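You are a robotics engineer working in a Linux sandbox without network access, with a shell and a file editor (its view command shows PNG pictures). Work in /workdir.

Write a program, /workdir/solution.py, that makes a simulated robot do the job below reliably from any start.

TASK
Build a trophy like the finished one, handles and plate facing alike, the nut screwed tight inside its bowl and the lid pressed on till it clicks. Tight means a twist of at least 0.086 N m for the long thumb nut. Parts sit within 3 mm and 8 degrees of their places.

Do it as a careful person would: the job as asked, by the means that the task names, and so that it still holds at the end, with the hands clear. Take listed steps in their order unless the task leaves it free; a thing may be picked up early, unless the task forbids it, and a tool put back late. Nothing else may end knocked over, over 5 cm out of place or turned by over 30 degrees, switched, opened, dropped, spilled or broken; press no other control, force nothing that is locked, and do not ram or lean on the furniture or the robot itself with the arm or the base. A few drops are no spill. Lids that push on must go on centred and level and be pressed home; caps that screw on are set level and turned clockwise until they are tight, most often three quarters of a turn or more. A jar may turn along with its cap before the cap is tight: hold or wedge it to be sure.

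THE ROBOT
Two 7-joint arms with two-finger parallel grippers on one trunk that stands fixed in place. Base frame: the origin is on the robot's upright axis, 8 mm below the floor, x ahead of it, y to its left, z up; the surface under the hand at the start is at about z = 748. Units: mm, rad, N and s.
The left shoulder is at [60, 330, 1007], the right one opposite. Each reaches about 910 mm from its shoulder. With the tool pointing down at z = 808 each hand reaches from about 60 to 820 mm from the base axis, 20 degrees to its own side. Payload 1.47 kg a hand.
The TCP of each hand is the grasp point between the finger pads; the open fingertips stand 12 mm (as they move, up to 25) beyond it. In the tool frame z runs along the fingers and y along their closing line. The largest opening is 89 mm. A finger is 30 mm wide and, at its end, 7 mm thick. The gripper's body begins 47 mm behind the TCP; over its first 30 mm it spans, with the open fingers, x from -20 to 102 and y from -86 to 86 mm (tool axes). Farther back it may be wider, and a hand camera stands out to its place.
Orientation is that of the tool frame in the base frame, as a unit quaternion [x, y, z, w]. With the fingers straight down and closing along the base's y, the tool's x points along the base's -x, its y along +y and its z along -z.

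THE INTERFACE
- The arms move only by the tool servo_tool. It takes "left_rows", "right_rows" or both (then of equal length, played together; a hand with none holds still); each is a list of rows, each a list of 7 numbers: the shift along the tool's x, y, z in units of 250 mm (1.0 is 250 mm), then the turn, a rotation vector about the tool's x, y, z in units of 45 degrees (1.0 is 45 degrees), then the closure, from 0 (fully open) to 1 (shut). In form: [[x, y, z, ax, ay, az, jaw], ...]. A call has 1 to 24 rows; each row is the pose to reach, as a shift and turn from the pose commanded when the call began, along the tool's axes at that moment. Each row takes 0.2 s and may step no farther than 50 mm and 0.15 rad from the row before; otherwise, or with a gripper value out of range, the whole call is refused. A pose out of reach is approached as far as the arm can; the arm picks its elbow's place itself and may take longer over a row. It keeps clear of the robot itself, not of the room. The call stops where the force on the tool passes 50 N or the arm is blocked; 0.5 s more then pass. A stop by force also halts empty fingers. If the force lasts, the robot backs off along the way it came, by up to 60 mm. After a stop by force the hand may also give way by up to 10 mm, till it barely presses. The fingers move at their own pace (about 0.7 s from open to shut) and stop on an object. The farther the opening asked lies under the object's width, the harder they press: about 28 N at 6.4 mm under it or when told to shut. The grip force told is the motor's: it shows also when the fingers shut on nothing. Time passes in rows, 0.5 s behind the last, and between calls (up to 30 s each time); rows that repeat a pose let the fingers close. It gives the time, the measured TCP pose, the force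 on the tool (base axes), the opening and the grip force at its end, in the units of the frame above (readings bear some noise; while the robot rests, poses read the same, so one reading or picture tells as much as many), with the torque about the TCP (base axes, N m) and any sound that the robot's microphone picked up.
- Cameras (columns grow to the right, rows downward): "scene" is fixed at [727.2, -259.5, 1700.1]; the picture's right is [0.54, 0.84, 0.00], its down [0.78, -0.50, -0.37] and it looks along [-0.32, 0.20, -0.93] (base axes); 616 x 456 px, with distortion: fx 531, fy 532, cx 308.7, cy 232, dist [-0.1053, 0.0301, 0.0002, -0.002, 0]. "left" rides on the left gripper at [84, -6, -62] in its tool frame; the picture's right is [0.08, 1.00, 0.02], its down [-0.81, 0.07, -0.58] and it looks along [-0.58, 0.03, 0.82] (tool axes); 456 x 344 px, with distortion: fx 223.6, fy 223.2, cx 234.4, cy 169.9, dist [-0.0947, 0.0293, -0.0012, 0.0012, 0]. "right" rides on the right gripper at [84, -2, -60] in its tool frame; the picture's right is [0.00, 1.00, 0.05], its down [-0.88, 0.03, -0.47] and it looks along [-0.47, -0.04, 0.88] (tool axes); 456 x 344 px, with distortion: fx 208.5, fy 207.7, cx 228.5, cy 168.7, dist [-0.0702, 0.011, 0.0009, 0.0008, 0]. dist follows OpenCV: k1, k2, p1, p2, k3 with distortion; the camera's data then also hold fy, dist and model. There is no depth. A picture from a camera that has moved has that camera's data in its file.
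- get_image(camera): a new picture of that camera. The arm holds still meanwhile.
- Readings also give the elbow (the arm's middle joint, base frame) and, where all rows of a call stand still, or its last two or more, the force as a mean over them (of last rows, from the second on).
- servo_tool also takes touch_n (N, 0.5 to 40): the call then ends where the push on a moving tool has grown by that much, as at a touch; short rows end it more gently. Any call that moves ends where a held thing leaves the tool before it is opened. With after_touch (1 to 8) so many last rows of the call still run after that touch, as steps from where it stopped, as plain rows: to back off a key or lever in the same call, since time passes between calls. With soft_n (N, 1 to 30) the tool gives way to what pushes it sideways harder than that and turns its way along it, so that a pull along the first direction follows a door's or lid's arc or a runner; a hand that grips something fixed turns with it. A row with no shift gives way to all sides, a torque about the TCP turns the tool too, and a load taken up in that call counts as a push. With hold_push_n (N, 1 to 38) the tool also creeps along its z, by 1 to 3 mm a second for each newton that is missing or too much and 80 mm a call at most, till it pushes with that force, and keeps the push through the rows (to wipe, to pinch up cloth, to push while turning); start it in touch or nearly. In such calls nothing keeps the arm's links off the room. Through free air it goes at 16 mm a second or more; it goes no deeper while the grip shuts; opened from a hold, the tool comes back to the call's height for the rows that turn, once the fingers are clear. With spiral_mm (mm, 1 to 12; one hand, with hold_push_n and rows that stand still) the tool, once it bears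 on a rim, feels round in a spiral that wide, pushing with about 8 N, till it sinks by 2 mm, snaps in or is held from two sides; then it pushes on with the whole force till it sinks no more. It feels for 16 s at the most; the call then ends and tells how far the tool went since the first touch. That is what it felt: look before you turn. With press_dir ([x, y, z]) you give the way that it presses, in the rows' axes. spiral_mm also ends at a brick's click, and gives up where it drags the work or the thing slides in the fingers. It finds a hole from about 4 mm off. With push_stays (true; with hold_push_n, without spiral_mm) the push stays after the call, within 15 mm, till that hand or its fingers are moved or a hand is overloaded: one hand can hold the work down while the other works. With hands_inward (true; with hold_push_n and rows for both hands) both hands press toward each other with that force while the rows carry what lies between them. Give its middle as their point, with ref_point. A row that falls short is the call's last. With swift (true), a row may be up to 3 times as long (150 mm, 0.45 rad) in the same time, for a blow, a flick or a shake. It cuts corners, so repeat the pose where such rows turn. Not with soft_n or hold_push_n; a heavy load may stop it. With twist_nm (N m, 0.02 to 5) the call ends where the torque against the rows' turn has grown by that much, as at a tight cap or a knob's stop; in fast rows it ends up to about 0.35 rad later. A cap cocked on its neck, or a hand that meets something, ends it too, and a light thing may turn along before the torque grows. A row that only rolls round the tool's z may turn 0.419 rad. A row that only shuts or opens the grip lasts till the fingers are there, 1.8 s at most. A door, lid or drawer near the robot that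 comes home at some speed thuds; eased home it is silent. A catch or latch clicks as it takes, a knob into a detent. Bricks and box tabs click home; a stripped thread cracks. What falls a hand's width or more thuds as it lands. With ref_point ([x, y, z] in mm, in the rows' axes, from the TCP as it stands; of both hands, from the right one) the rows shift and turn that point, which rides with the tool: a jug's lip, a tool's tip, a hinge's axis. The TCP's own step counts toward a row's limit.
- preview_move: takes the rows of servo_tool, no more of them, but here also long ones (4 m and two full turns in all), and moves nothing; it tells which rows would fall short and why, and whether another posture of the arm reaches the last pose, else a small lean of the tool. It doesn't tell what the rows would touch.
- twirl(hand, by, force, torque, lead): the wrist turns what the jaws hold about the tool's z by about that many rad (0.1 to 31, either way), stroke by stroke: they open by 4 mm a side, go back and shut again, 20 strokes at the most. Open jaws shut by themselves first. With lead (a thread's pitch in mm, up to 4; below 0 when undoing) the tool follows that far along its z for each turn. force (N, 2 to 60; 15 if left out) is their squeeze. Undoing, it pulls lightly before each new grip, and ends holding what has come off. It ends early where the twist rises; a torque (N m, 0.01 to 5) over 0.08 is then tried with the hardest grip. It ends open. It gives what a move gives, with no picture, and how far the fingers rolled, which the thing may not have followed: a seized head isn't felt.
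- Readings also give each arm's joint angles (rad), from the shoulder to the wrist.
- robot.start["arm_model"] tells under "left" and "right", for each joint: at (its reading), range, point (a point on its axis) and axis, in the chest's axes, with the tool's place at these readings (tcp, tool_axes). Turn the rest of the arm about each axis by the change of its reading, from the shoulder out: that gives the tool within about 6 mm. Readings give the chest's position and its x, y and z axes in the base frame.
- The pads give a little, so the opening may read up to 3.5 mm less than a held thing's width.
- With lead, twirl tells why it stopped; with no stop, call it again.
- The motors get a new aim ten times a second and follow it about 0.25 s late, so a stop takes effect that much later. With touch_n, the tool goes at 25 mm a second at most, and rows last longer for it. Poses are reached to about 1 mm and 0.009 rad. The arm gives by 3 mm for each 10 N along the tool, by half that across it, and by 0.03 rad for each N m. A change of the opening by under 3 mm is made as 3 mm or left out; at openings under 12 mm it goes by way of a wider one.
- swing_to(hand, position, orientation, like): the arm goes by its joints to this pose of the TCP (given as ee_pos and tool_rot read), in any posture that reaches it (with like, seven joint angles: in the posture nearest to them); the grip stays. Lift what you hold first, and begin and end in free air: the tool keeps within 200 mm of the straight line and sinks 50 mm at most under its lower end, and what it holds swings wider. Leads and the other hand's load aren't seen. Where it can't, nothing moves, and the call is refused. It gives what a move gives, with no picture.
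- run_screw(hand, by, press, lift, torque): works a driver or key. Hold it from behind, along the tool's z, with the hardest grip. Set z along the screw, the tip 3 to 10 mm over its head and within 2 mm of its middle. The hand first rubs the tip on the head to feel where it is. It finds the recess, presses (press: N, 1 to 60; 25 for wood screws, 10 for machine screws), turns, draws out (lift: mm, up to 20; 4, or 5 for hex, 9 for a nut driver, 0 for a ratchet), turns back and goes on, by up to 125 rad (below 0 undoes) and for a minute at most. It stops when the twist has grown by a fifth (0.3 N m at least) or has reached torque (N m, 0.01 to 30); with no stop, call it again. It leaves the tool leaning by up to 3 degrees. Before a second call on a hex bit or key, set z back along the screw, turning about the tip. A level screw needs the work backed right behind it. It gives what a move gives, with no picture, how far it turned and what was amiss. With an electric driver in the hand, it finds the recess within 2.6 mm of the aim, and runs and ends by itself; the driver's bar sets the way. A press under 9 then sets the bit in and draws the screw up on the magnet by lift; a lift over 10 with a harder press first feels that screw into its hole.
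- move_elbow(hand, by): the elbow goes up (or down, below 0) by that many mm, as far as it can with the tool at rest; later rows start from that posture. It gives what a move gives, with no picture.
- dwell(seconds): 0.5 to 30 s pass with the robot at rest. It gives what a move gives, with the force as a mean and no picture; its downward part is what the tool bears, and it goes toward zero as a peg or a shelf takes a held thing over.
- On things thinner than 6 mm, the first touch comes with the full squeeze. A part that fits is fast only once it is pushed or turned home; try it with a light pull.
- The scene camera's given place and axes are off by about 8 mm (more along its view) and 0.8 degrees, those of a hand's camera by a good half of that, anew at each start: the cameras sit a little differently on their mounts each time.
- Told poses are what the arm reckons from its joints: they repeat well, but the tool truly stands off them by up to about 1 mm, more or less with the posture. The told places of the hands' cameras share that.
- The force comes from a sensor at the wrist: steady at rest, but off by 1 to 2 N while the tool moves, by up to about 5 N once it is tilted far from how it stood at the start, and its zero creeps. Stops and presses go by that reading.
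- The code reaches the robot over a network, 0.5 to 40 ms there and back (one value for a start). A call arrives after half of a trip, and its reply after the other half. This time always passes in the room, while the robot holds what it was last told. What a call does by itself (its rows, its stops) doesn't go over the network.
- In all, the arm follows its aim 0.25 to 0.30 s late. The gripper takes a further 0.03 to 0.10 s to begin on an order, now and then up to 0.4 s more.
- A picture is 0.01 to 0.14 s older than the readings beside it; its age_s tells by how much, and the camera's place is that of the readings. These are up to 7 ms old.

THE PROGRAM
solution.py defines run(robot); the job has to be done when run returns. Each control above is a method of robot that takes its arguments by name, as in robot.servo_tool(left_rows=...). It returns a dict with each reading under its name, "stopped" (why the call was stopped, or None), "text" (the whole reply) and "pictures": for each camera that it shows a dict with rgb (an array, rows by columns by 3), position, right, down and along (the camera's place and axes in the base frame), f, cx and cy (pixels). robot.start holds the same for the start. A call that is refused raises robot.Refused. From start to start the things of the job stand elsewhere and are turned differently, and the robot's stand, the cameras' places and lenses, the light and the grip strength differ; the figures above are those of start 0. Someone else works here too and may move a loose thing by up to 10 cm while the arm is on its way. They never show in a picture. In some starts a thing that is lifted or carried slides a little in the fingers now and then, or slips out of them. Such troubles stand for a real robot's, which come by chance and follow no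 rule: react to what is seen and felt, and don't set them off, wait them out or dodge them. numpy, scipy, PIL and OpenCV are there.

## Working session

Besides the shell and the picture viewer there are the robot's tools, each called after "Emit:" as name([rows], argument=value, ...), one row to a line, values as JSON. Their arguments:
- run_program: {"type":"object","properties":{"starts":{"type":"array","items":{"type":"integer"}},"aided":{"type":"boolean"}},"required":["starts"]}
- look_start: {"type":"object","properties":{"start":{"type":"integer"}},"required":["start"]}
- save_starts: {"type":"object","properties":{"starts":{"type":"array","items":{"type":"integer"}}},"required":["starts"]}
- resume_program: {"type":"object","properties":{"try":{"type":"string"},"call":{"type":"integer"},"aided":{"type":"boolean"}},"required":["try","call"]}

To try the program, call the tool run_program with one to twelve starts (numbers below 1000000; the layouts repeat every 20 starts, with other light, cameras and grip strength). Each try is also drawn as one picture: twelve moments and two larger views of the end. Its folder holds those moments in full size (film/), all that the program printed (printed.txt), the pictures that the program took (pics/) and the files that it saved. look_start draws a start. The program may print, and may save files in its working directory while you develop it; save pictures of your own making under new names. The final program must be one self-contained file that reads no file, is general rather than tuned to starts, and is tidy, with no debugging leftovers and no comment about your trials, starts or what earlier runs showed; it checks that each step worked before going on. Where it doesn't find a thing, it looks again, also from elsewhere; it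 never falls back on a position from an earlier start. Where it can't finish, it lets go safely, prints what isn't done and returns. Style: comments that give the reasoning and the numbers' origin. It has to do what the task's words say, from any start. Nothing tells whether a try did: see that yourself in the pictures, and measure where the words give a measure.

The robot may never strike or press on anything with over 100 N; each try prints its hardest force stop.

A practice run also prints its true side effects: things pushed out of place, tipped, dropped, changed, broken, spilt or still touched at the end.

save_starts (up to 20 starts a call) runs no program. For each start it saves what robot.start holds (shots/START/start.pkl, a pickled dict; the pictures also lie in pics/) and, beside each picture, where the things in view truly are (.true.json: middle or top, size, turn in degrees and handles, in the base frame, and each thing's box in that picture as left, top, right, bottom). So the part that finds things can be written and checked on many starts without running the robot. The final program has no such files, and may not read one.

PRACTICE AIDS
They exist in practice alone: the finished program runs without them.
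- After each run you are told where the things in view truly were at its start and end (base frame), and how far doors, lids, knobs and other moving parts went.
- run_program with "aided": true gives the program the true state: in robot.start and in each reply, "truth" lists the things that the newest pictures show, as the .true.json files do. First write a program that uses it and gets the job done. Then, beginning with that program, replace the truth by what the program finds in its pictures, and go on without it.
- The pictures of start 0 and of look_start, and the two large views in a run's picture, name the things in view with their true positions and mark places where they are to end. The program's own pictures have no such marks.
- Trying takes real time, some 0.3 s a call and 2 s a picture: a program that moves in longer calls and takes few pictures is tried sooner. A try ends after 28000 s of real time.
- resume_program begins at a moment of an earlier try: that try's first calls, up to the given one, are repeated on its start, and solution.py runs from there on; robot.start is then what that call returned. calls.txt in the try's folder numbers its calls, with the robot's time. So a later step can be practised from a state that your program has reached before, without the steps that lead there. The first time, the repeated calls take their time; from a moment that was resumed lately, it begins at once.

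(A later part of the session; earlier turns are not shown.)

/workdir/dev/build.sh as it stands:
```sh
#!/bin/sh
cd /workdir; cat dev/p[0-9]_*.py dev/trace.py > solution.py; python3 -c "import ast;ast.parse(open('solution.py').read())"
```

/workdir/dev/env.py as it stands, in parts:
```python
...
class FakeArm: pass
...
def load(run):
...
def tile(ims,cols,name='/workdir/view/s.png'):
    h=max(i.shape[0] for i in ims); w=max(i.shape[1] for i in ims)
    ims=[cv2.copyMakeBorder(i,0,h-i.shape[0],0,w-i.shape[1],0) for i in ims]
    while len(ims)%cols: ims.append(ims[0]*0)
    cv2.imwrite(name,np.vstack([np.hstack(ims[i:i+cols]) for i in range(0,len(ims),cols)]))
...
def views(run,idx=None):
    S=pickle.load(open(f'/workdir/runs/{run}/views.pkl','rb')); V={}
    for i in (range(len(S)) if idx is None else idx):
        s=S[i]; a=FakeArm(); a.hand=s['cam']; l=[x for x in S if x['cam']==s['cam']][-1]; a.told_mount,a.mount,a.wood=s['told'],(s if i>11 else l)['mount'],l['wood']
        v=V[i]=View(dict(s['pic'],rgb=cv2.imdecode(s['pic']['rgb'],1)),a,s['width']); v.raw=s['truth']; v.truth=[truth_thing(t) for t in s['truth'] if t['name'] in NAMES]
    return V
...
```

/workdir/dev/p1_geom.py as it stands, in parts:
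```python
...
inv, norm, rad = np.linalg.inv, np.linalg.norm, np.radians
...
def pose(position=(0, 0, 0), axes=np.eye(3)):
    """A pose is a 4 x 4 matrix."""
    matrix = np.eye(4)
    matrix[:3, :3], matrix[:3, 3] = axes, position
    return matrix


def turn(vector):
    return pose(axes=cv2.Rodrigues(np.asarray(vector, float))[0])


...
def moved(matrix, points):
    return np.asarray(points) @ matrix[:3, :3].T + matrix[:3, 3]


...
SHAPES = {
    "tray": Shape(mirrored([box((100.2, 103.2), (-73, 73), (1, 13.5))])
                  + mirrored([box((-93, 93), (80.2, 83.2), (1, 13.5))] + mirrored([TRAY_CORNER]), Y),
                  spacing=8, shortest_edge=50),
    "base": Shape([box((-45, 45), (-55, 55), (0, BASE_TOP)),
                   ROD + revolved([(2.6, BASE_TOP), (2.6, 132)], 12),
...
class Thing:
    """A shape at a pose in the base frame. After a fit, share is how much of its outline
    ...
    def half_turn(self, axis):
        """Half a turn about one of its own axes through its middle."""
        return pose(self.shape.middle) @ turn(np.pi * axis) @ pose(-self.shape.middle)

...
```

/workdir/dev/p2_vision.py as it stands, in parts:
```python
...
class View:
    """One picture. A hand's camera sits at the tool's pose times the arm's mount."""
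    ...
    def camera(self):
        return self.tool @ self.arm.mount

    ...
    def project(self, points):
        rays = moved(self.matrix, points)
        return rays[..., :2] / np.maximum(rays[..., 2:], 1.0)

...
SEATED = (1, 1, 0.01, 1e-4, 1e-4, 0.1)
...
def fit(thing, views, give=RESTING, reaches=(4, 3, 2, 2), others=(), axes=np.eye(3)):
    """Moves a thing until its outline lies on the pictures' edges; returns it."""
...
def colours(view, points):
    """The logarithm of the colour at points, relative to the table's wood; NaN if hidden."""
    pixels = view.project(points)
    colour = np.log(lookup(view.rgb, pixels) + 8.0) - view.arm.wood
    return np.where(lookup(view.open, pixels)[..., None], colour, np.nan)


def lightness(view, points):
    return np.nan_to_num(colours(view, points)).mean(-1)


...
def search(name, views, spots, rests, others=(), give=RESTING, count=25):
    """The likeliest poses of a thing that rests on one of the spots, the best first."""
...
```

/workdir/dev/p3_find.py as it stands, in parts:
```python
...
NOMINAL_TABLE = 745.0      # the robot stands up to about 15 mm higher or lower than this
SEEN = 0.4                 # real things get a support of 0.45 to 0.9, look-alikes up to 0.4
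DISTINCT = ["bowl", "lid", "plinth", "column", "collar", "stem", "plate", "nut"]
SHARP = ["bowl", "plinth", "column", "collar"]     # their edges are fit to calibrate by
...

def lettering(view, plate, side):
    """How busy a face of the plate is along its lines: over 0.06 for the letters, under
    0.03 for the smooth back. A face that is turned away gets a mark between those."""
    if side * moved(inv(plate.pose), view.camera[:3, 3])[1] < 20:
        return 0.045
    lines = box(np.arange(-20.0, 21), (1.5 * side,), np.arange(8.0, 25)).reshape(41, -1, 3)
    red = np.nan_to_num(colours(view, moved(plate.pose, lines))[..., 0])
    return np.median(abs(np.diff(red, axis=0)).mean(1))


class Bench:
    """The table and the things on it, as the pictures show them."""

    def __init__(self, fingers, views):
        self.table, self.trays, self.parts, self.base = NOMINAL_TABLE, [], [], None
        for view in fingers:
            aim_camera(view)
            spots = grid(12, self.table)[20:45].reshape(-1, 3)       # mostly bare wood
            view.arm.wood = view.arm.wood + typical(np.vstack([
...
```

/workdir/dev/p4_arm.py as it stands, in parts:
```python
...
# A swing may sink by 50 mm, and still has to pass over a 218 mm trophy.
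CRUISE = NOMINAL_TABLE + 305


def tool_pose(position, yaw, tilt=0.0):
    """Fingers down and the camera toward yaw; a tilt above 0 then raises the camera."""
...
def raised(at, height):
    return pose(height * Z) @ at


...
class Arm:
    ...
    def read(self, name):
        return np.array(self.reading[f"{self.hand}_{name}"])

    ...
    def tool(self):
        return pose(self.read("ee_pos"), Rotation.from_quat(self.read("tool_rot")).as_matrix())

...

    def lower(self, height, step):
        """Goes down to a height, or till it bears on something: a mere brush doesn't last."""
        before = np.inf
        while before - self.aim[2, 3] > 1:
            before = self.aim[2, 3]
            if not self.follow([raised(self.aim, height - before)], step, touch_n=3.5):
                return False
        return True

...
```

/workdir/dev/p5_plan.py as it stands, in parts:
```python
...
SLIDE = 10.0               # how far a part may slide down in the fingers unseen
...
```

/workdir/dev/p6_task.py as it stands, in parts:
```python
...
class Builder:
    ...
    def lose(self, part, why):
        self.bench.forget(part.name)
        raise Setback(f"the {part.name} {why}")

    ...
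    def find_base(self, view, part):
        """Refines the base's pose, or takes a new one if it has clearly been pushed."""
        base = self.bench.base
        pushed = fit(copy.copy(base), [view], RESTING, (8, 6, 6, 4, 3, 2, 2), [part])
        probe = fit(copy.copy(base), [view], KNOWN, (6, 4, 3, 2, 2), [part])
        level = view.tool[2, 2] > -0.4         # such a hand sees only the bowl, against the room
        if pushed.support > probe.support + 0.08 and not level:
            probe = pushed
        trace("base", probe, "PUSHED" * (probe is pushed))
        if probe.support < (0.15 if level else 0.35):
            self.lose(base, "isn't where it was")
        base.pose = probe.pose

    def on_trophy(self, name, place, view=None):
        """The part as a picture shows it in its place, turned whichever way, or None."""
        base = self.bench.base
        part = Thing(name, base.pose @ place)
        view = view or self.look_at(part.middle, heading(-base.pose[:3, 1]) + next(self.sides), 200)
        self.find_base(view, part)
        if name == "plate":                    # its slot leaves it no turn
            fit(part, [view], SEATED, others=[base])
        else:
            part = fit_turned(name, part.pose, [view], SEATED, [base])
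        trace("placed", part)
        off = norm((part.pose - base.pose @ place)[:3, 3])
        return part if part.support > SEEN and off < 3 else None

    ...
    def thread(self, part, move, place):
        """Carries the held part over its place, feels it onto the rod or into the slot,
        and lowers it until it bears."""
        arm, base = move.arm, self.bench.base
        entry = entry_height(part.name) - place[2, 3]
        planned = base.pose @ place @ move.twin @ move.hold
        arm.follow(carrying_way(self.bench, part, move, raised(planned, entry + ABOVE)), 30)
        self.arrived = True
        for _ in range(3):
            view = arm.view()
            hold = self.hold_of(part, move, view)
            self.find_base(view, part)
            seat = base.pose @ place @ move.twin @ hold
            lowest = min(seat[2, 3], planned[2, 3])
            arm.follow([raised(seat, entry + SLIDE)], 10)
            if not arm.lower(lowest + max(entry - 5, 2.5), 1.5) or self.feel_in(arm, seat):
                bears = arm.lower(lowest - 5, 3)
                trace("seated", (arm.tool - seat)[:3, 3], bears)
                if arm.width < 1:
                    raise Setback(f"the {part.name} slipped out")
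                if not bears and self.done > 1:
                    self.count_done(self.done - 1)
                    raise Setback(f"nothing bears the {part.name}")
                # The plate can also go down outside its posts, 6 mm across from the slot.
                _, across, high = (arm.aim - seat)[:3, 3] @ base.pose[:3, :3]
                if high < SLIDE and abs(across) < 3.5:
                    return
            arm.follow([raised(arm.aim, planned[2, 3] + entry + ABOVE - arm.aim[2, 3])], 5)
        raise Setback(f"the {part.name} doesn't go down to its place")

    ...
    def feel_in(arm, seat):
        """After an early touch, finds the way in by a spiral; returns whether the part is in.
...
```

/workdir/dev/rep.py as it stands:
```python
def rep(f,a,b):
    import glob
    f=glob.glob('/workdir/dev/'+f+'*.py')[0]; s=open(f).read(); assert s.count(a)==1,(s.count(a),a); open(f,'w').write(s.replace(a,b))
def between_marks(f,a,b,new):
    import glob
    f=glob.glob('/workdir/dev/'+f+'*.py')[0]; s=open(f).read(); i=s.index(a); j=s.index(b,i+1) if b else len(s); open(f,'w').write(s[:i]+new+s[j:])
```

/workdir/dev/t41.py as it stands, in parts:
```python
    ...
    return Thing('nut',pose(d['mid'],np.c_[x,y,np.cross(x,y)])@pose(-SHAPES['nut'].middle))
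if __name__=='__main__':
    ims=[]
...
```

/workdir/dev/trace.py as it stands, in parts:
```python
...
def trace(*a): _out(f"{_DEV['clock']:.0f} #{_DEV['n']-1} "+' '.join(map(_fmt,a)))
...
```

```bash
cd /workdir && for f in runs/018_*/trace.txt runs/02[14]_*/trace.txt; do awk -v f=$f '/in hand/{split($5,a,"<"); p=a[2]; h=$0} /CAUGHT/{print f,p,$NF; sub(/.* E/,"E",h); print "     ",h} /spiral \[/{print "     ",$0}' $f; done | sed 's/runs.//; s/.trace.txt//' | grep -v -A2 xxxx | awk '/start103 nut/{s=3} s>0{s--;next} {print}' | cut -c1-100; grep -h "in hand" runs/018_*/trace.txt runs/02[14]_*/trace.txt | grep -vE "nut" | sed -E 's/.*in hand <(\w+).* E\[[^]]*\] t([0-9]+).*/\1 \2/' | sort | uniq -c | sort -k2,2 -k3,3n | awk '{printf "%s:%s(%s) ",$2,$3,$1}'
```

```text
018_start47 lid 1.29
      E[1.9 0.7 6.5] t0 dy0> [ 2.3 -0.1  0.1]
      737 #67 spiral [ 1.1 -0.7  1.4]
018_start47 lid 1.44
      E[0.  0.6 6.2] t1 dy-1> [0.9 0.  0. ]
      761 #68 spiral [-2.  -4.9  1.6]
018_start47 lid 5.99
      E[2.1 0.8 6.8] t1 dy-0> [ 2.7 -0.   0.1]
      785 #69 spiral [ 4.9 -1.7  1.5]
018_start52 plinth 0.31
      E[-0.6  0.5  1.7] t3 dy-1> [-0.3 -0.  -0.3]
      170 #20 spiral [ -0.3   0.6 -78.9]
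018_start52 nut 0.82
      E[-2.7 -3.5  1.2] t4> [ 0.  -0.   4.3]
      462 #48 spiral [ 1.2 -3.3 -3.9]
018_start53 lid 0.77
      E[-0.   1.3  5.9] t0 dy0> [1.7 0.  0. ]
      1018 #92 spiral [-6.6 -1.   1.8]
018_start53 lid 0.86
      E[0.4 1.2 5.1] t2 dy0> [1.9 0.  0. ]
      1043 #93 spiral [-1.4  1.   0.3]
018_start53 lid 0.77
      E[-0.2  0.6  4.8] t0 dy0> [2. 0. 0.]
      1067 #94 spiral [-4.   1.5  0.6]
018_start59 plate -2.87
      E[-0.2 -0.1  0.3] t1 dy-1> [0.5 0.1 0. ]
      129 #17 spiral [ -0.9   0.3 -15.6]
021_start63 plate 14.75
      E[-0.5 -0.8  1.6] t0 dy1> [-0.  -0.1  2. ]
      124 #16 spiral [-0.8 -0.   2.1]
021_start63 lid 4.01
      E[ 1.5 -0.   2.3] t0 dy-0> [ 0.8  1.2 -3. ]
021_start65 plate 11.87
      E[-1.4 -0.2 -2.9] t0 dy0> [-1.8 -0.3 -2. ]
      118 #16 spiral [-1.8  1.2 -2.2]
021_start65 collar 53.57
      E[-0.5 -0.2 -0.9] t0> [-1.2 -0.2 -0.1]
      382 #46 spiral [-1.  -0.   0.4]
021_start65 stem 44.61
      E[-0.2 -0.3 -0.5] t1> [-1.4 -0.7  0. ]
      429 #50 spiral [-1.3 -0.9 -0.2]
021_start68 plate 13.17
      E[-0.5  0.4 -0.8] t0 dy0> [-0.9  0.4 -0. ]
      320 #48 spiral [ 0.1 -0.5 -0.2]
021_start68 collar 101.20
      E[-1.3  0.2 -1.8] t0> [ 0.1  0.1 -2. ]
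      415 #56 spiral [-1.1 -0.3 21.8]
021_start68 collar 55.80
      E[0.8 2.6 1.9] t0> [ 0.1 -0.   2. ]
      501 #64 spiral [0.3 1.6 2.4]
021_start68 lid 8.26
      E[-0.1  1.4  0.9] t0 dy0> [ 0.1 -0.1  1.1]
021_start78 plinth 113.50
      E[-2.   0.6 -3. ] t7 dy1> [ 0.2  0.1 -4.1]
      295 #37 spiral [-2.2 -1.  86. ]
021_start78 plinth 113.63
      E[-1.8  0.4 -3.8] t6 dy0> [ 0.1  0.1 -4.1]
      309 #38 spiral [-0.3  0.5 85.3]
024_start100 plate 17.19
      E[ 0.4 -2.4 -3. ] t0 dy-1> [ 0.2  0.5 -3. ]
      125 #16 spiral [-1.2  0.5 -2.4]
024_start100 collar 103.64
      E[-0.9  0.6 -1.2] t2> [ 1.2 -1.4 -1.9]
      225 #24 spiral [-0.9  1.3 23.9]
024_start103 plate 12.93
      E[0.4 0.6 0.1] t0 dy-0> [ 0.   0.1 -0. ]
      148 #18 spiral [-3.7  1.9 -0.3]
024_start103 plate 12.34
      E[ 0.8  0.7 -0.2] t0 dy-0> [ 0.4  0.6 -0. ]
      298 #37 spiral [-0.5  0.5 -0.5]
024_start104 column 95.72
      E[ 1.1 -0.   0.6] t1> [-0.1  0.   1. ]
      262 #28 spiral [-0.2  0.2 19.6]
024_start104 collar 53.49
      E[1.3 0.5 0.3] t0> [ 1.2  1.5 -0.1]
      307 #32 spiral [0.5 1.  0.5]
024_start107 collar 52.57
      E[-0.9  1.4 -0.1] t0> [-0.5  1.1 -0. ]
      286 #32 spiral [-0.6  1.5 -0.4]
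024_start109 plate 14.23
      E[-0.4  0.4 -0.9] t0 dy-1> [-0.6  0.5  0. ]
      126 #16 spiral [-0.9 -0.1  0.1]
bowl:0(18) bowl:1(6) collar:0(41) collar:1(4) collar:2(2) collar:4(1) column:0(18) column:1(6) lid:0(24) lid:1(2) lid:2(1) plate:0(27) plate:1(1) plinth:0(21) plinth:1(1) plinth:2(3) plinth:3(2) plinth:4(2) plinth:6(5) plinth:7(1) stem:0(18) stem:1(7) stem:3(1) 
```

```bash
cd /workdir && export OMP_NUM_THREADS=1 OPENBLAS_NUM_THREADS=1; cat > dev/t43.py <<'EOF'
exec(open('/workdir/dev/env.py').read())
# in-hand plinth: tilt estimate
C=[]
for f in sorted(glob.glob('/workdir/runs/0[12]*_start*/trace.txt')):
    run=f.split('/')[-2]
    if int(run[:3])<18: continue
    for m in re.finditer(r'#(\d+) expected <plinth \S+ \[([^\]]*)\] y(-?\d+) t(\d+)',open(f).read()):
        i=int(m[1]); v=views(run,[i])[i]
        g=pose(np.array(m[2].split(),float))@turn(rad(float(m[3]))*Z)@pose(-SHAPES['plinth'].middle)
        t=[t for t in v.raw if 'plinth' in t['name']]
        if t: C.append((run,i,v,g,t[0]))
for run,i,view,gripped,t in C:
    out=[]
    for tg in (0.003,0.02,0.05):
        give=(3,.1,.1,1e-4,tg,.01); ratings={}
        closing, axis = view.tool[:3, 1], gripped[:3, 2]
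        for slide in np.arange(-0.7 * SLIDE, 1.5 * SLIDE):
            slid = raised(gripped, -slide)
            probe = fit(Thing('plinth', slid), [view], give, (4, 3, 2, 2), [], np.c_[np.cross(closing, axis), closing, axis])
            shift = norm((probe.pose - slid)[:2, 3])
            ratings[probe] = probe.support - 0.07 * shift - 0.05 * (slide != 0)
        p=max(ratings,key=ratings.get); e=(p.middle-t['centre'])@np.c_[np.cross(closing, axis), closing, axis]
        out.append('t%4.1f s%.2f x%4.1f z%4.1f'%(np.degrees(np.arccos(min(1,p.pose[2,2]))),p.support,e[0],e[2]))
    print(run[:3],run[9:].ljust(3),i,'hand %2.0f'%np.degrees(np.arcsin(view.tool[2,0])),'true',t['tilt'],'|',' | '.join(out))
EOF
python3 dev/t43.py
```

```text
018 41  22 hand 35 true 0 | t 0.3 s0.93 x 0.0 z 0.7 | t 1.7 s0.95 x 0.0 z 0.6 | t 1.8 s0.95 x 0.0 z 0.5
018 47  35 hand 35 true 0 | t 0.5 s0.92 x 0.9 z 0.7 | t 2.3 s0.92 x 0.9 z 0.6 | t 2.5 s0.92 x 0.9 z 0.6
018 50  20 hand 35 true 0 | t 0.5 s0.83 x 0.8 z-0.7 | t 1.9 s0.87 x 0.5 z 0.0 | t 2.1 s0.87 x 0.5 z-0.0
018 52  20 hand 35 true 3 | t 0.4 s0.85 x-0.0 z-0.5 | t 2.2 s0.90 x-0.1 z-0.3 | t 2.3 s0.90 x-0.1 z-0.3
018 53  20 hand 35 true 2 | t 0.2 s0.93 x 0.7 z-1.6 | t 1.0 s0.94 x 0.5 z-0.8 | t 1.2 s0.94 x 0.5 z-0.8
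018 53  21 hand 35 true 0 | t 0.2 s0.96 x 0.8 z-0.6 | t 1.8 s0.96 x 0.8 z-0.7 | t 2.1 s0.96 x 0.8 z-0.7
018 53  22 hand 35 true 0 | t 0.2 s0.96 x 1.0 z-1.5 | t 1.8 s0.96 x 1.0 z-1.6 | t 2.1 s0.96 x 1.0 z-1.6
018 53  39 hand 35 true 4 | t 0.6 s0.77 x 0.7 z-0.6 | t 2.3 s0.87 x 0.6 z-0.4 | t 2.4 s0.87 x 0.6 z-0.3
018 53  40 hand 35 true 4 | t 0.5 s0.83 x 0.7 z-0.7 | t 2.0 s0.88 x 0.5 z-0.5 | t 2.0 s0.89 x 0.5 z-0.4
018 56  20 hand 35 true 0 | t 0.5 s0.84 x 0.3 z-0.0 | t 2.3 s0.90 x 0.0 z 1.7 | t 2.6 s0.89 x 0.0 z 1.7
018 59  21 hand 35 true 0 | t 0.0 s0.83 x-0.5 z 1.2 | t 0.0 s0.83 x-0.5 z 1.2 | t 0.0 s0.83 x-0.5 z 1.2
019 22  20 hand 35 true 0 | t 0.2 s0.95 x 0.3 z 0.6 | t 1.2 s0.96 x 0.3 z 0.6 | t 1.3 s0.96 x 0.3 z 0.6
019 47  36 hand 35 true 0 | t 0.3 s0.93 x-0.2 z 1.4 | t 1.6 s0.94 x-0.2 z 1.3 | t 1.8 s0.94 x-0.2 z 1.3
019 58  57 hand 35 true 0 | t 0.4 s0.84 x 0.0 z-0.5 | t 2.6 s0.87 x 0.0 z-0.8 | t 2.8 s0.87 x 0.1 z-0.8
019 58  58 hand 35 true 1 | t 0.4 s0.81 x 0.3 z 0.2 | t 1.1 s0.82 x-0.0 z 0.9 | t 1.2 s0.82 x-0.0 z 0.9
021 63  34 hand 35 true 0 | t 0.5 s0.85 x 0.7 z-0.1 | t 2.3 s0.91 x 0.4 z 0.6 | t 2.6 s0.91 x 0.4 z 0.5
021 64  20 hand 35 true 3 | t 0.4 s0.85 x 0.7 z 0.6 | t 1.9 s0.79 x 1.4 z-1.4 | t 2.3 s0.79 x 1.4 z-1.4
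021 65  20 hand 35 true 0 | t 0.5 s0.88 x 0.8 z 0.3 | t 3.0 s0.93 x 0.9 z 0.1 | t 3.3 s0.93 x 1.0 z 0.1
021 68  52 hand 35 true 0 | t 0.5 s0.93 x-1.3 z-0.4 | t 2.2 s0.93 x-1.3 z-0.5 | t 2.6 s0.92 x-1.2 z-0.6
021 69  20 hand 35 true 0 | t 0.3 s0.89 x 0.7 z 0.3 | t 2.2 s0.93 x 0.8 z 0.2 | t 2.5 s0.93 x 0.8 z 0.2
021 75  20 hand 35 true 0 | t 0.3 s0.93 x 0.4 z 1.0 | t 1.8 s0.94 x 0.5 z 0.9 | t 1.9 s0.94 x 0.5 z 0.8
021 78  37 hand 35 true 7 | t 0.1 s0.64 x 1.7 z-2.9 | t 0.7 s0.65 x 2.0 z-3.9 | t 0.8 s0.65 x 2.0 z-3.9
021 78  38 hand 35 true 6 | t 0.0 s0.66 x 1.7 z-3.8 | t 1.8 s0.70 x 2.0 z-4.8 | t 2.1 s0.70 x 2.0 z-4.8
021 78  39 hand 35 true 6 | t 0.1 s0.69 x 0.7 z-3.0 | t 0.8 s0.71 x 1.0 z-3.9 | t 0.9 s0.72 x 1.0 z-3.9
021 78  56 hand 35 true 0 | t 0.4 s0.93 x 0.7 z 0.1 | t 2.1 s0.94 x 0.7 z-0.1 | t 2.3 s0.93 x 0.7 z-0.1
022 86  37 hand 35 true 0 | t 0.2 s0.91 x-0.3 z-0.9 | t 1.6 s0.93 x-0.3 z-1.1 | t 1.8 s0.93 x-0.3 z-1.1
024 100 20 hand 35 true 1 | t 0.1 s0.90 x 0.8 z 1.7 | t 4.5 s0.94 x 1.6 z-0.4 | t 4.7 s0.94 x 1.6 z-0.5
024 101 36 hand 35 true 0 | t 0.2 s0.91 x-0.1 z-0.5 | t 1.7 s0.94 x-0.1 z-0.6 | t 1.9 s0.94 x-0.1 z-0.6
024 101 37 hand 35 true 0 | t 0.2 s0.92 x 0.3 z 0.1 | t 1.7 s0.94 x 0.4 z 0.0 | t 2.0 s0.94 x 0.4 z 0.0
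024 102 20 hand 35 true 2 | t 0.1 s0.93 x-0.4 z-1.5 | t 0.1 s0.94 x-0.6 z-0.7 | t 0.1 s0.94 x-0.6 z-0.7
024 103 41 hand 35 true 0 | t 0.4 s0.93 x-0.0 z 0.5 | t 2.0 s0.92 x-0.0 z 0.5 | t 1.5 s0.94 x-0.2 z 1.2
024 104 20 hand 35 true 0 | t 0.2 s0.79 x 0.2 z-0.3 | t 4.0 s0.86 x 0.7 z-0.3 | t 3.2 s0.88 x 0.3 z 1.7
024 107 20 hand 35 true 0 | t 0.2 s0.83 x 0.6 z 0.7 | t 0.9 s0.85 x 0.6 z 0.6 | t 1.0 s0.85 x 0.6 z 0.6
024 109 20 hand 35 true 0 | t 0.5 s0.84 x 0.1 z-1.1 | t 1.5 s0.87 x-0.3 z 0.5 | t 1.7 s0.87 x-0.3 z 0.5
024 111 20 hand 35 true 0 | t 0.1 s0.91 x 0.4 z 0.5 | t 0.5 s0.91 x 0.4 z 0.5 | t 0.5 s0.91 x 0.4 z 0.5
024 112 20 hand 35 true 6 | t 0.1 s0.84 x 1.1 z-1.4 | t 0.7 s0.85 x 1.1 z-1.4 | t 0.8 s0.85 x 1.0 z-1.4
024 112 21 hand 35 true 6 | t 0.1 s0.85 x 1.4 z-2.2 | t 1.6 s0.85 x 1.2 z-1.2 | t 2.0 s0.86 x 1.2 z-1.2
024 112 22 hand 35 true 6 | t 0.1 s0.85 x 1.3 z-1.5 | t 1.5 s0.85 x 1.2 z-0.5 | t 1.8 s0.85 x 1.1 z-0.5
024 112 39 hand 35 true 2 | t 0.0 s0.96 x 0.3 z 0.2 | t 0.3 s0.96 x 0.3 z 0.1 | t 0.3 s0.96 x 0.3 z 0.1
024 119 20 hand 35 true 0 | t 0.3 s0.89 x-0.3 z 0.5 | t 2.3 s0.93 x-0.3 z 0.3 | t 2.6 s0.94 x-0.3 z 0.3
```

```bash
cd /workdir && grep -nE " 16[0-9]\.[0-9]" runs/024_start112/calls.txt | cut -c1-120 | head; head -3 runs/024_start112/calls.txt | cut -c1-150; cat > solution.py <<'EOF'
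import numpy as np
from scipy.spatial.transform import Rotation as R
def run(robot):
    L=robot.start
    for force in (8,8,12,12,16,16,20):
        M=R.from_quat(L['left_tool_rot']).as_matrix(); z=L['left_ee_pos'][2]
        if z<812: break
        n=min(20,int((z-803)/3))
        L=robot.servo_tool(left_rows=[[*(-M[2]*3*k/250),0,0,0,1] for k in range(1,n+1)],touch_n=force)
        t=[t for t in robot.get_image(camera='left')['truth'] if 'plinth' in t['name']]
        print(force,L['left_ee_pos'],L['left_ft_force'],L['left_wrist_torque'],bool(L['stopped']),t and (t[0]['centre'],t[0]['tilt']))
EOF
```

```text
74:74 160.0 s servo_tool
75:75 161.7 s servo_tool
76:76 163.4 s servo_tool
77:77 164.4 s servo_tool
78:78 165.3 s servo_tool
79:79 168.5 s servo_tool
80:80 168.5 s get_image
81:81 169.8 s servo_tool
1 3.6 s swing_to
2 6.9 s swing_to
3 6.9 s get_image
```

Emit:
resume_program(try="024_start112", call=78, aided=true)

```text
start 112: the program ran to its end; ended at 175 s after 8 calls; force stops 0; side effects: trophy plinth is still touched; picture: runs/025_start112/film.png
truly, at the start (base frame, mm): marble trophy base middle [555.0, 123.0, 819.0], turned -152.0 degrees; trophy plate middle [503.0, 311.0, 764.0], turned -83.0 degrees; trophy plinth middle [462.0, 402.0, 755.0], turned 28.0 degrees; trophy collar middle [411.0, 359.0, 752.0], turned -164.0 degrees; trophy column middle [447.0, 283.0, 769.0], turned -131.0 degrees; trophy collar middle [406.0, -52.0, 752.0], turned -28.0 degrees; trophy stem middle [451.0, -146.0, 760.0], turned -72.0 degrees; trophy bowl middle [482.0, -50.0, 766.0], turned 142.0 degrees; long thumb nut middle [537.0, -113.0, 756.0], turned 31.0 degrees; star lid middle [570.0, -228.0, 775.0], turned -73.0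 degrees; blue trophy parts tray middle [485.0, -100.0, 751.0], turned -70.0 degrees; paint brush middle [647.0, -103.0, 750.0], turned 95.0 degrees; red trophy parts tray middle [470.0, 322.0, 753.0], turned -61.0 degrees; paint brush middle [694.0, -70.0, 750.0], turned 101.0 degrees; finished trophy middle [465.0, 567.0, 853.0], turned -109.0 degrees; wooden door plaque middle [800.0, 11.0, 750.0], turned 107.0 degrees
truly, at the end (base frame, mm): marble trophy base middle [555.0, 123.0, 819.0], turned -152.0 degrees; trophy plate middle [536.0, 160.0, 790.0], turned -152.0 degrees; trophy plinth middle [562.0, 111.0, 784.0], turned -152.0 degrees; trophy collar middle [410.0, 359.0, 752.0], turned -164.0 degrees; trophy collar middle [406.0, -52.0, 752.0], turned -28.0 degrees; trophy stem middle [451.0, -146.0, 760.0], turned -72.0 degrees; trophy bowl middle [482.0, -50.0, 766.0], turned 142.0 degrees; long thumb nut middle [537.0, -113.0, 756.0], turned 31.0 degrees; star lid middle [570.0, -228.0, 775.0], turned -73.0 degrees; award card middle [739.0, 199.0, 746.0], turned -78.0 degrees; award card middle [739.0, 199.0, 745.0], turned -80.0 degrees; award card middle [739.0, 199.0, 745.0], turned -82.0 degrees; paint brush middle [694.0, -70.0, 750.0], turned 101.0 degrees; blue trophy parts tray middle [485.0, -100.0, 751.0], turned -70.0 degrees; red trophy parts tray middle [470.0, 322.0, 753.0], turned -61.0 degrees; paint brush middle [647.0, -103.0, 750.0], turned 95.0 degrees
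8 [561.1, 113.6, 892.5] [0.2, -0.4, -1.6] [0.08, -0.09, 0.07] True ([562.0, 111.0, 870.0], 6)
8 [560.9, 113.2, 891.9] [-1.2, 0.4, -1.8] [0.01, -0.04, 0.03] True ([562.0, 111.0, 869.0], 6)
12 [560.8, 113.0, 832.7] [-0.9, 0.7, -0.4] [0.01, -0.08, 0.05] False ([562.0, 111.0, 810.0], 6)
12 [561.4, 113.3, 806.5] [-0.9, -0.3, 1.7] [0.08, -0.02, 0.07] False ([562.0, 111.0, 784.0], 5)
```

```bash
cd /workdir && export OMP_NUM_THREADS=1 OPENBLAS_NUM_THREADS=1; cat > /tmp/e.py <<'EOF'
import sys; sys.path.insert(0,'dev')
from rep import *
rep('p4','def lower(self, height, step):','def lower(self, height, step, push=LIGHT):')
rep('p4','step, touch_n=3.5):','step, touch_n=push):')
rep('p4','''CRUISE = NOMINAL_TABLE + 305
''','''CRUISE = NOMINAL_TABLE + 305
LIGHT = 3.5                # a touch: just over the wrist sensor's error of 2 N on the move
FIRM = 14.0                # the slot, and the rod in a tilted part, bind with up to 10 N
''')
rep('p6','''            if not arm.lower(lowest + max(entry - 5, 2.5), 1.5) or self.feel_in(arm, seat):
                bears = arm.lower(lowest - 5, 3)
''','''            push = FIRM if part.name == "plate" else LIGHT
            if not arm.lower(lowest + max(entry - 5, 2.5), 1.5, push) or self.feel_in(arm, seat):
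                bears = arm.lower(lowest - 5, 3)
                if bears and arm.aim[2, 3] > seat[2, 3] + 3:
                    bears = arm.lower(lowest - 5, 2, FIRM)
''')
between_marks('p6','        level = view.tool[2, 2] > -0.4','    def on_trophy','''        level = view.tool[2, 2] > -0.4         # such a hand may hide nearly all of the trophy
        if pushed.support > probe.support + 0.08 and not level:
            probe = pushed
        trace("base", probe, "PUSHED" * (probe is pushed))
        if probe.support > 0.35:
            base.pose = probe.pose
        elif not level:
            self.lose(base, "isn't where it was")

''')
EOF
python3 /tmp/e.py; sh dev/build.sh
cat > dev/t44.py <<'EOF'
exec(open('/workdir/dev/env.py').read())
D=[]
for f in sorted(glob.glob('/workdir/runs/0[12]*_start*/trace.txt')):
    run=f.split('/')[-2]
    if int(run[:3])<17 or not os.path.exists(f'/workdir/runs/{run}/views.pkl'): continue
    s=open(f).read(); S=None
    for m in re.finditer(r'#(\d+) inspect \[([^\]]*)\] <plate \S+ \[([^\]]*)\] y(-?\d+) t(\d+) E\[[^\]]*\] t(\d+)',s):
        i=int(m[1]); S=S or pickle.load(open(f'/workdir/runs/{run}/views.pkl','rb'))
        if int(m[5])<15: D.append(dict(run=run,i=i,marks=m[2],mid=np.array(m[3].split(),float),yaw=float(m[4]),true=int(m[6]),S=S[i-1:i+1]))
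pickle.dump(D,open('/workdir/dev/plates2.pkl','wb')); print(len(D),[(d['run'],d['true']) for d in D if d['true']>15])
EOF
python3 dev/t44.py; cat > dev/t45.py <<'EOF'
exec(open('/workdir/dev/env.py').read())
D=pickle.load(open('/workdir/dev/plates2.pkl','rb'))
def mk(s):
    a=FakeArm(); a.hand=s['cam']; a.told_mount,a.mount,a.wood=s['told'],s['mount'],s['wood']
    return View(dict(s['pic'],rgb=cv2.imdecode(s['pic']['rgb'],1)),a,s['width'])
data=[]
for d in D:
    p=Thing('plate',pose(d['mid'])@turn(rad(d['yaw'])*Z)@pose(-SHAPES['plate'].middle))
    v=min(map(mk,d['S']),key=lambda v:moved(inv(p.pose),v.camera[:3,3])[1]); data.append((d,p,v))
def rect(v,p):
    x,z=np.meshgrid(np.arange(-35,35,.4),np.arange(36,-4,-.4)); P=np.dstack([x,0*x-1.5,z])
    return cv2.remap(v.rgb,np.float32(v.project(moved(p.pose,P))),None,cv2.INTER_CUBIC)[:,:,::-1].copy()
if __name__=='__main__':
    ims=[]
    for d,p,v in data[::2]:
        im=rect(v,p); cv2.putText(im,d['run'][1:3]+'_'+d['run'][9:],(2,10),0,.35,(255,255,0)); ims.append(im)
    tile(ims,8)
EOF
python3 dev/t45.py
```

```text
74 [('023_start57', 180)]
```

View /workdir/view/s.png

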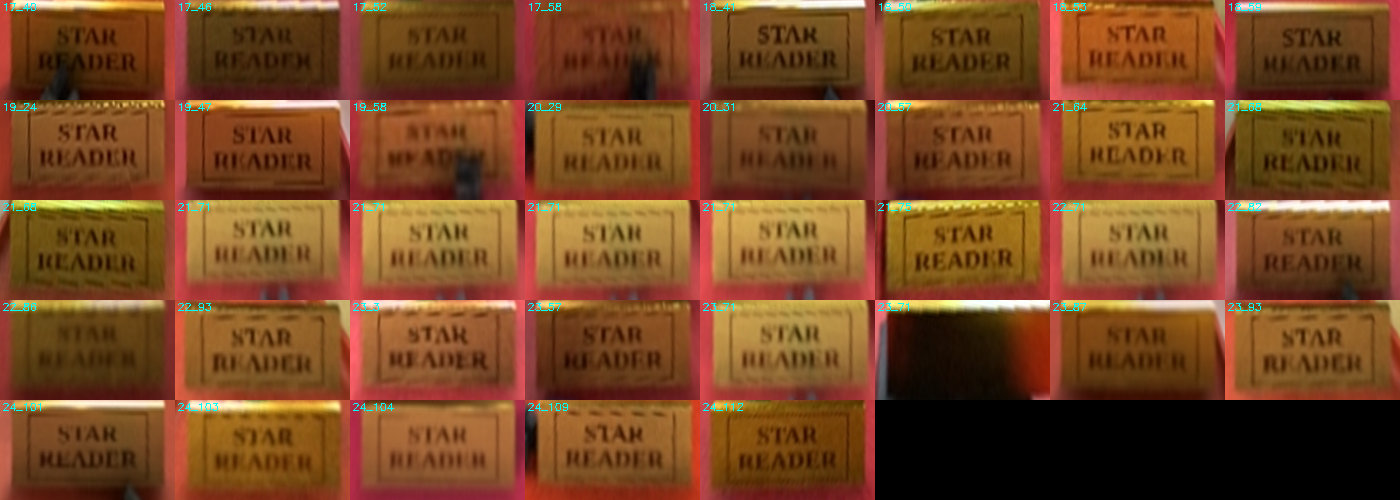

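```bash
cd /workdir && export OMP_NUM_THREADS=1 OPENBLAS_NUM_THREADS=1; cat > dev/t46.py <<'EOF'
__name__='x'
exec(open('/workdir/dev/t45.py').read())
def lettering2(view,at,sig=4,sh=3,lines=((19,9.5,15.5),(12,18.5,24)),W=22,clip=None,zr=(7,27)):
    x,z=np.meshgrid(np.arange(-W-sh,W+sh+.1,.5),np.arange(zr[0]-sh,zr[1]+sh+.1,.5))
    face=np.float32(np.nan_to_num(colours(view,moved(at,np.dstack([x,0*x-1.5,z])))[...,:2].mean(-1)))
    ink=-np.float32(sum((abs(x)<w)&(z>a)&(z<b) for w,a,b in lines))
    f,i=(cv2.GaussianBlur(a,(0,0),2)-cv2.GaussianBlur(a,(0,0),2*sig) for a in (face,ink))
    if clip: f=np.tanh(f/(clip*np.median(abs(f))+1e-3))
    k=2*sh
    return cv2.matchTemplate(f,i[k:-k,k:-k],cv2.TM_CCOEFF_NORMED).max()
full=[]
for d,p,v in data:
    o=max(map(mk,d['S']),key=lambda v:moved(inv(p.pose),v.camera[:3,3])[1])
    if d['true']>90: p.pose=p.pose@p.half_turn(Y)
    full.append((d,p,v,o))
for kw in (dict(),dict(clip=2),dict(clip=1),dict(clip=2,sig=3),dict(clip=2,sig=6),dict(clip=2,sh=4)):
    M=np.array([[lettering2(v,p.pose,**kw),lettering2(v,p.pose@p.half_turn(Y),**kw),max(lettering2(o,p.pose@p.half_turn(a),**kw) for a in (X,Z))] for d,p,v,o in full])
    print(kw,np.median(M,0),'dir',[(full[k][0]['run'][1:3]+full[k][0]['run'][8:],*np.round(M[k],2).astype(float).round(2).tolist()) for k in np.argsort(M[:,0]-M[:,1])[:4]],'side',[(full[k][0]['run'][9:],*M[k].astype(float).round(2).tolist()) for k in np.argsort(M[:,0]-M[:,2])[:4]])
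EOF
python3 dev/t46.py
```

```text
{} [0.74 0.43 0.19] dir [('23t71', 0.18, 0.37, 0.25), ('23t71', 0.18, 0.3, 0.09), ('19t47', 0.72, 0.61, 0.16), ('23t71', 0.26, 0.06, 0.21)] side [('71', 0.18, 0.37, 0.25), ('71', 0.26, 0.06, 0.21), ('71', 0.18, 0.3, 0.09), ('71', 0.75, 0.45, 0.41)]
{'clip': 2} [0.74 0.43 0.18] dir [('23t71', 0.19, 0.37, 0.2), ('23t71', 0.18, 0.32, 0.09), ('23t71', 0.25, 0.17, 0.3), ('19t47', 0.73, 0.61, 0.18)] side [('71', 0.25, 0.17, 0.3), ('71', 0.19, 0.37, 0.2), ('71', 0.18, 0.32, 0.09), ('71', 0.75, 0.44, 0.42)]
{'clip': 1} [0.71 0.41 0.19] dir [('23t71', 0.17, 0.32, 0.11), ('23t71', 0.2, 0.34, 0.16), ('23t71', 0.24, 0.24, 0.29), ('19t47', 0.71, 0.58, 0.21)] side [('71', 0.24, 0.24, 0.29), ('71', 0.2, 0.34, 0.16), ('71', 0.17, 0.32, 0.11), ('71', 0.71, 0.4, 0.41)]
{'clip': 2, 'sig': 3} [0.69 0.45 0.2 ] dir [('23t71', 0.21, 0.36, 0.23), ('23t71', 0.21, 0.33, 0.09), ('19t47', 0.68, 0.59, 0.16), ('23t71', 0.24, 0.14, 0.26)] side [('71', 0.21, 0.36, 0.23), ('71', 0.24, 0.14, 0.26), ('71', 0.21, 0.33, 0.09), ('71', 0.71, 0.47, 0.44)]
{'clip': 2, 'sig': 6} [0.75 0.35 0.17] dir [('23t71', 0.21, 0.33, 0.22), ('23t71', 0.2, 0.28, 0.09), ('23t71', 0.26, 0.13, 0.35), ('19t47', 0.75, 0.55, 0.2)] side [('71', 0.26, 0.13, 0.35), ('71', 0.21, 0.33, 0.22), ('71', 0.2, 0.28, 0.09), ('58', 0.69, 0.3, 0.27)]
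{'clip': 2, 'sh': 4} [0.74 0.44 0.24] dir [('23t71', 0.17, 0.38, 0.41), ('23t71', 0.15, 0.32, 0.1), ('19t47', 0.74, 0.6, 0.27), ('19t58', 0.7, 0.48, 0.28)] side [('71', 0.17, 0.38, 0.41), ('71', 0.15, 0.32, 0.1), ('71', 0.56, 0.17, 0.29), ('75', 0.72, 0.43, 0.43)]
```

```bash
cd /workdir && export OMP_NUM_THREADS=1 OPENBLAS_NUM_THREADS=1; cat > /tmp/e.py <<'EOF'
import sys; sys.path.insert(0,'dev')
from rep import *
between_marks('p3','def lettering(','class Bench','''def lettering(view, at):
    """How well the front of a plate at this pose matches a short line over a long one: about
    0.75 if it does, 0.35 if that is upside down, and 0.2 for the smooth back."""
    if moved(inv(at), view.camera[:3, 3])[1] > -20:
        return UNREAD
    x, z = np.meshgrid(np.arange(-25, 25.1, 0.5), np.arange(4, 30.1, 0.5))
    inked = (abs(x) < 12) & (abs(z - 21) < 3) | (abs(x) < 19) & (abs(z - 12.5) < 3)
    face = lightness(view, moved(at, np.dstack([x, 0 * x - 1.5, z])))
    face, pattern = (cv2.GaussianBlur(image, (0, 0), 2) - cv2.GaussianBlur(image, (0, 0), 12)
                     for image in np.float32([face, ~inked]))      # without grain and shading
    return cv2.matchTemplate(face, pattern[6:-6, 6:-6], cv2.TM_CCOEFF_NORMED).max()


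''')
rep('p3','''DISTINCT =''','''UNREAD = 0.45              # the mark for a face that is turned away: the letters may be there
DISTINCT =''')
EOF
python3 /tmp/e.py; cat > dev/t46.py <<'EOF'
__name__='x'
exec(open('/workdir/dev/t45.py').read())
M=[]
for d,p,v in data:
    o=max(map(mk,d['S']),key=lambda v:moved(inv(p.pose),v.camera[:3,3])[1])
    if d['true']>90: p.pose=p.pose@p.half_turn(Y)
    M.append([lettering(v,p.pose),lettering(v,p.pose@p.half_turn(Y)),max(lettering(o,p.pose@p.half_turn(a)) for a in (X,Z))])
M=np.array(M,float); print(np.median(M,0))
for k in np.argsort(M[:,0]-M[:,1:].max(1))[:7]: print(data[k][0]['run'],M[k])
print(np.sort(M[:,0])[:10],np.sort(M[:,2])[-8:])
EOF
python3 dev/t46.py; grep -E "inspect.*plate" runs/02[023]_*/trace.txt | grep -vE "y-?[0-9]+ t[0-9] " | sed 's/runs.//; s/.trace.txt:[0-9]*//; s/  */ /g' | cut -c1-140 | awk '{k=$1; if(c[k]++<2) print}'
```

```text
[0.73 0.35 0.2 ]
023_start71 [0.22 0.37 0.28]
023_start71 [0.24 0.03 0.34]
023_start71 [0.22 0.26 0.12]
019_start47 [0.73 0.54 0.25]
023_start87 [0.74 0.37 0.47]
023_start57 [0.76 0.46 0.02]
024_start112 [0.7  0.4  0.13]
[0.22 0.22 0.24 0.57 0.67 0.68 0.69 0.69 0.69 0.7 ] [0.29 0.3  0.34 0.35 0.36 0.37 0.43 0.47]
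022_start71 #29 inspect [4.5 1.9] <plate 0.76 [ 621. -391.5 754.7] y6 t61 E[ 0. 0.5 -0.3] t61 dy-1>
022_start71 #43 inspect [4.5 1.9] <plate 0.73 [ 621.5 -391.5 754.7] y6 t61 E[ 0.5 0.5 -0.3] t61 dy-1>
022_start78 #46 inspect [4.5 9.7] <plate 0.84 [ 563.6 -221.3 736.4] y-121 t90 E[-0.4 -0.3 -0.6] t90 dy-50>
022_start78 #60 inspect [4.5 5. ] <plate 0.81 [ 564.7 -221.3 736.4] y10 t90 E[ 0.7 -0.3 -0.6] t90 dy81>
022_start82 #43 inspect [4.5 1.2] <plate 0.53 [459.8 -23.5 761.5] y2 t81 E[-0.2 0.5 0.5] t94 dy-116>
022_start82 #87 inspect [4.5 1.3] <plate 0.54 [454.8 -22.1 760.7] y26 t93 E[-1.2 0.9 -0.3] t90 dy-81>
022_start87 #29 inspect [4.5 0.7] <plate 0.49 [485.4 -60.8 759.1] y-265 t87 E[0.4 0.2 0.1] t93 dy102>
022_start87 #43 inspect [4.5 0.7] <plate 0.69 [484.3 -61.1 760.6] y87 t89 E[-0.7 -0.1 1.6] t93 dy94>
022_start93 #29 inspect [4.5 1.3] <plate 0.83 [ 523.8 -166.7 741.7] y-157 t90 E[-0.2 0.3 -1.3] t90 dy97>
022_start93 #45 inspect [4.5 1. ] <plate 0.82 [ 524.2 -167.3 741.7] y-5 t90 E[ 0.2 -0.3 -1.3] t90 dy-111>
023_start29 #29 inspect [4.5 1.7] <plate 0.80 [643.8 51.6 735.9] y-40 t90 E[0.8 0.6 0.9] t90 dy-108>
023_start29 #45 inspect [4.5 1.8] <plate 0.77 [631.6 55.8 736. ] y-27 t90 E[ 0.6 -0.2 1. ] t90 dy-94>
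023_start71 #75 inspect [16.2 5.6] <plate 0.55 [ 617.6 -296.5 768.9] y-9 t12 E[-0.4 0.5 -7.1] t0 dy-0>
023_start93 #29 inspect [4.5 1.4] <plate 0.74 [ 556. -242.6 741.6] y-140 t90 E[ 0. -0.6 -1.4] t90 dy-68>
023_start93 #45 inspect [4.5 0.3] <plate 0.81 [451.2 9.3 737.6] y-248 t90 E[ 0.2 -0.7 -1.4] t90 dy-176>
```

```bash
cd /workdir && export OMP_NUM_THREADS=1 OPENBLAS_NUM_THREADS=1; sed -i 's/^UNREAD = 0.45/UNREAD = 0.55/' dev/p3_find.py; cat > dev/t47.py <<'EOF'
__name__='x'
exec(open('/workdir/dev/t45.py').read())
ims=[]
for run,i in [('022_start71',29),('022_start78',46),('022_start78',60),('022_start78',74),('022_start82',43),('022_start87',29),('022_start93',29),('022_start93',45),('023_start29',29),('023_start29',45),('023_start93',29),('023_start93',45)]:
    m=re.search(r'#%d inspect \[([^\]]*)\] <plate \S+ \[([^\]]*)\] y(-?\d+) t(\d+)'%i,open(f'/workdir/runs/{run}/trace.txt').read())
    if not m: continue
    V=list(views(run,[i-1,i]).values()); mid=np.array(m[2].split(),float); t=90 if int(m[4])>75 else 61
    p=max((fit(Thing('plate',pose(mid)@turn(rad(a)*Z)@turn(rad(t)*X)@pose(-16*Z)),V,SEATED) for a in range(0,360,6)),key=lambda p:p.support)
    P=[p.pose]+[p.pose@p.half_turn(a) for a in (X,Y,Z)]
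    M=np.array([[lettering(v,q) for v in V] for q in P]); print(run,i,round(p.support,2),M.ravel())
    q=Thing('plate',min(P,key=lambda q:q[2,1])); ims+=[rect(v,q) for v in V]
tile(ims,8)
EOF
python3 dev/t47.py
```

```text
022_start71 29 0.7 [0.55 0.55 0.37 0.14 0.55 0.55 0.4  0.11]
022_start78 46 0.64 [0.55 0.55 0.2  0.36 0.55 0.55 0.64 0.76]
022_start78 60 0.6 [0.55 0.55 0.05 0.26 0.55 0.55 0.43 0.57]
022_start82 43 0.19 [0.55 0.55 0.07 0.14 0.55 0.55 0.06 0.09]
022_start87 29 0.46 [0.55 0.55 0.14 0.26 0.55 0.55 0.13 0.12]
022_start93 29 0.69 [0.55 0.55 0.18 0.06 0.55 0.55 0.16 0.08]
022_start93 45 0.86 [ 0.55  0.55 -0.12  0.42  0.55  0.55  0.06  0.29]
023_start29 29 0.76 [0.55 0.55 0.2  0.05 0.55 0.55 0.17 0.07]
023_start29 45 0.76 [ 0.55  0.55 -0.13  0.22  0.55  0.55 -0.17  0.21]
023_start93 29 0.77 [ 0.55  0.55 -0.16  0.17  0.55  0.55 -0.14  0.11]
023_start93 45 0.78 [ 0.55  0.55  0.07 -0.04  0.55  0.55  0.1  -0.08]
```

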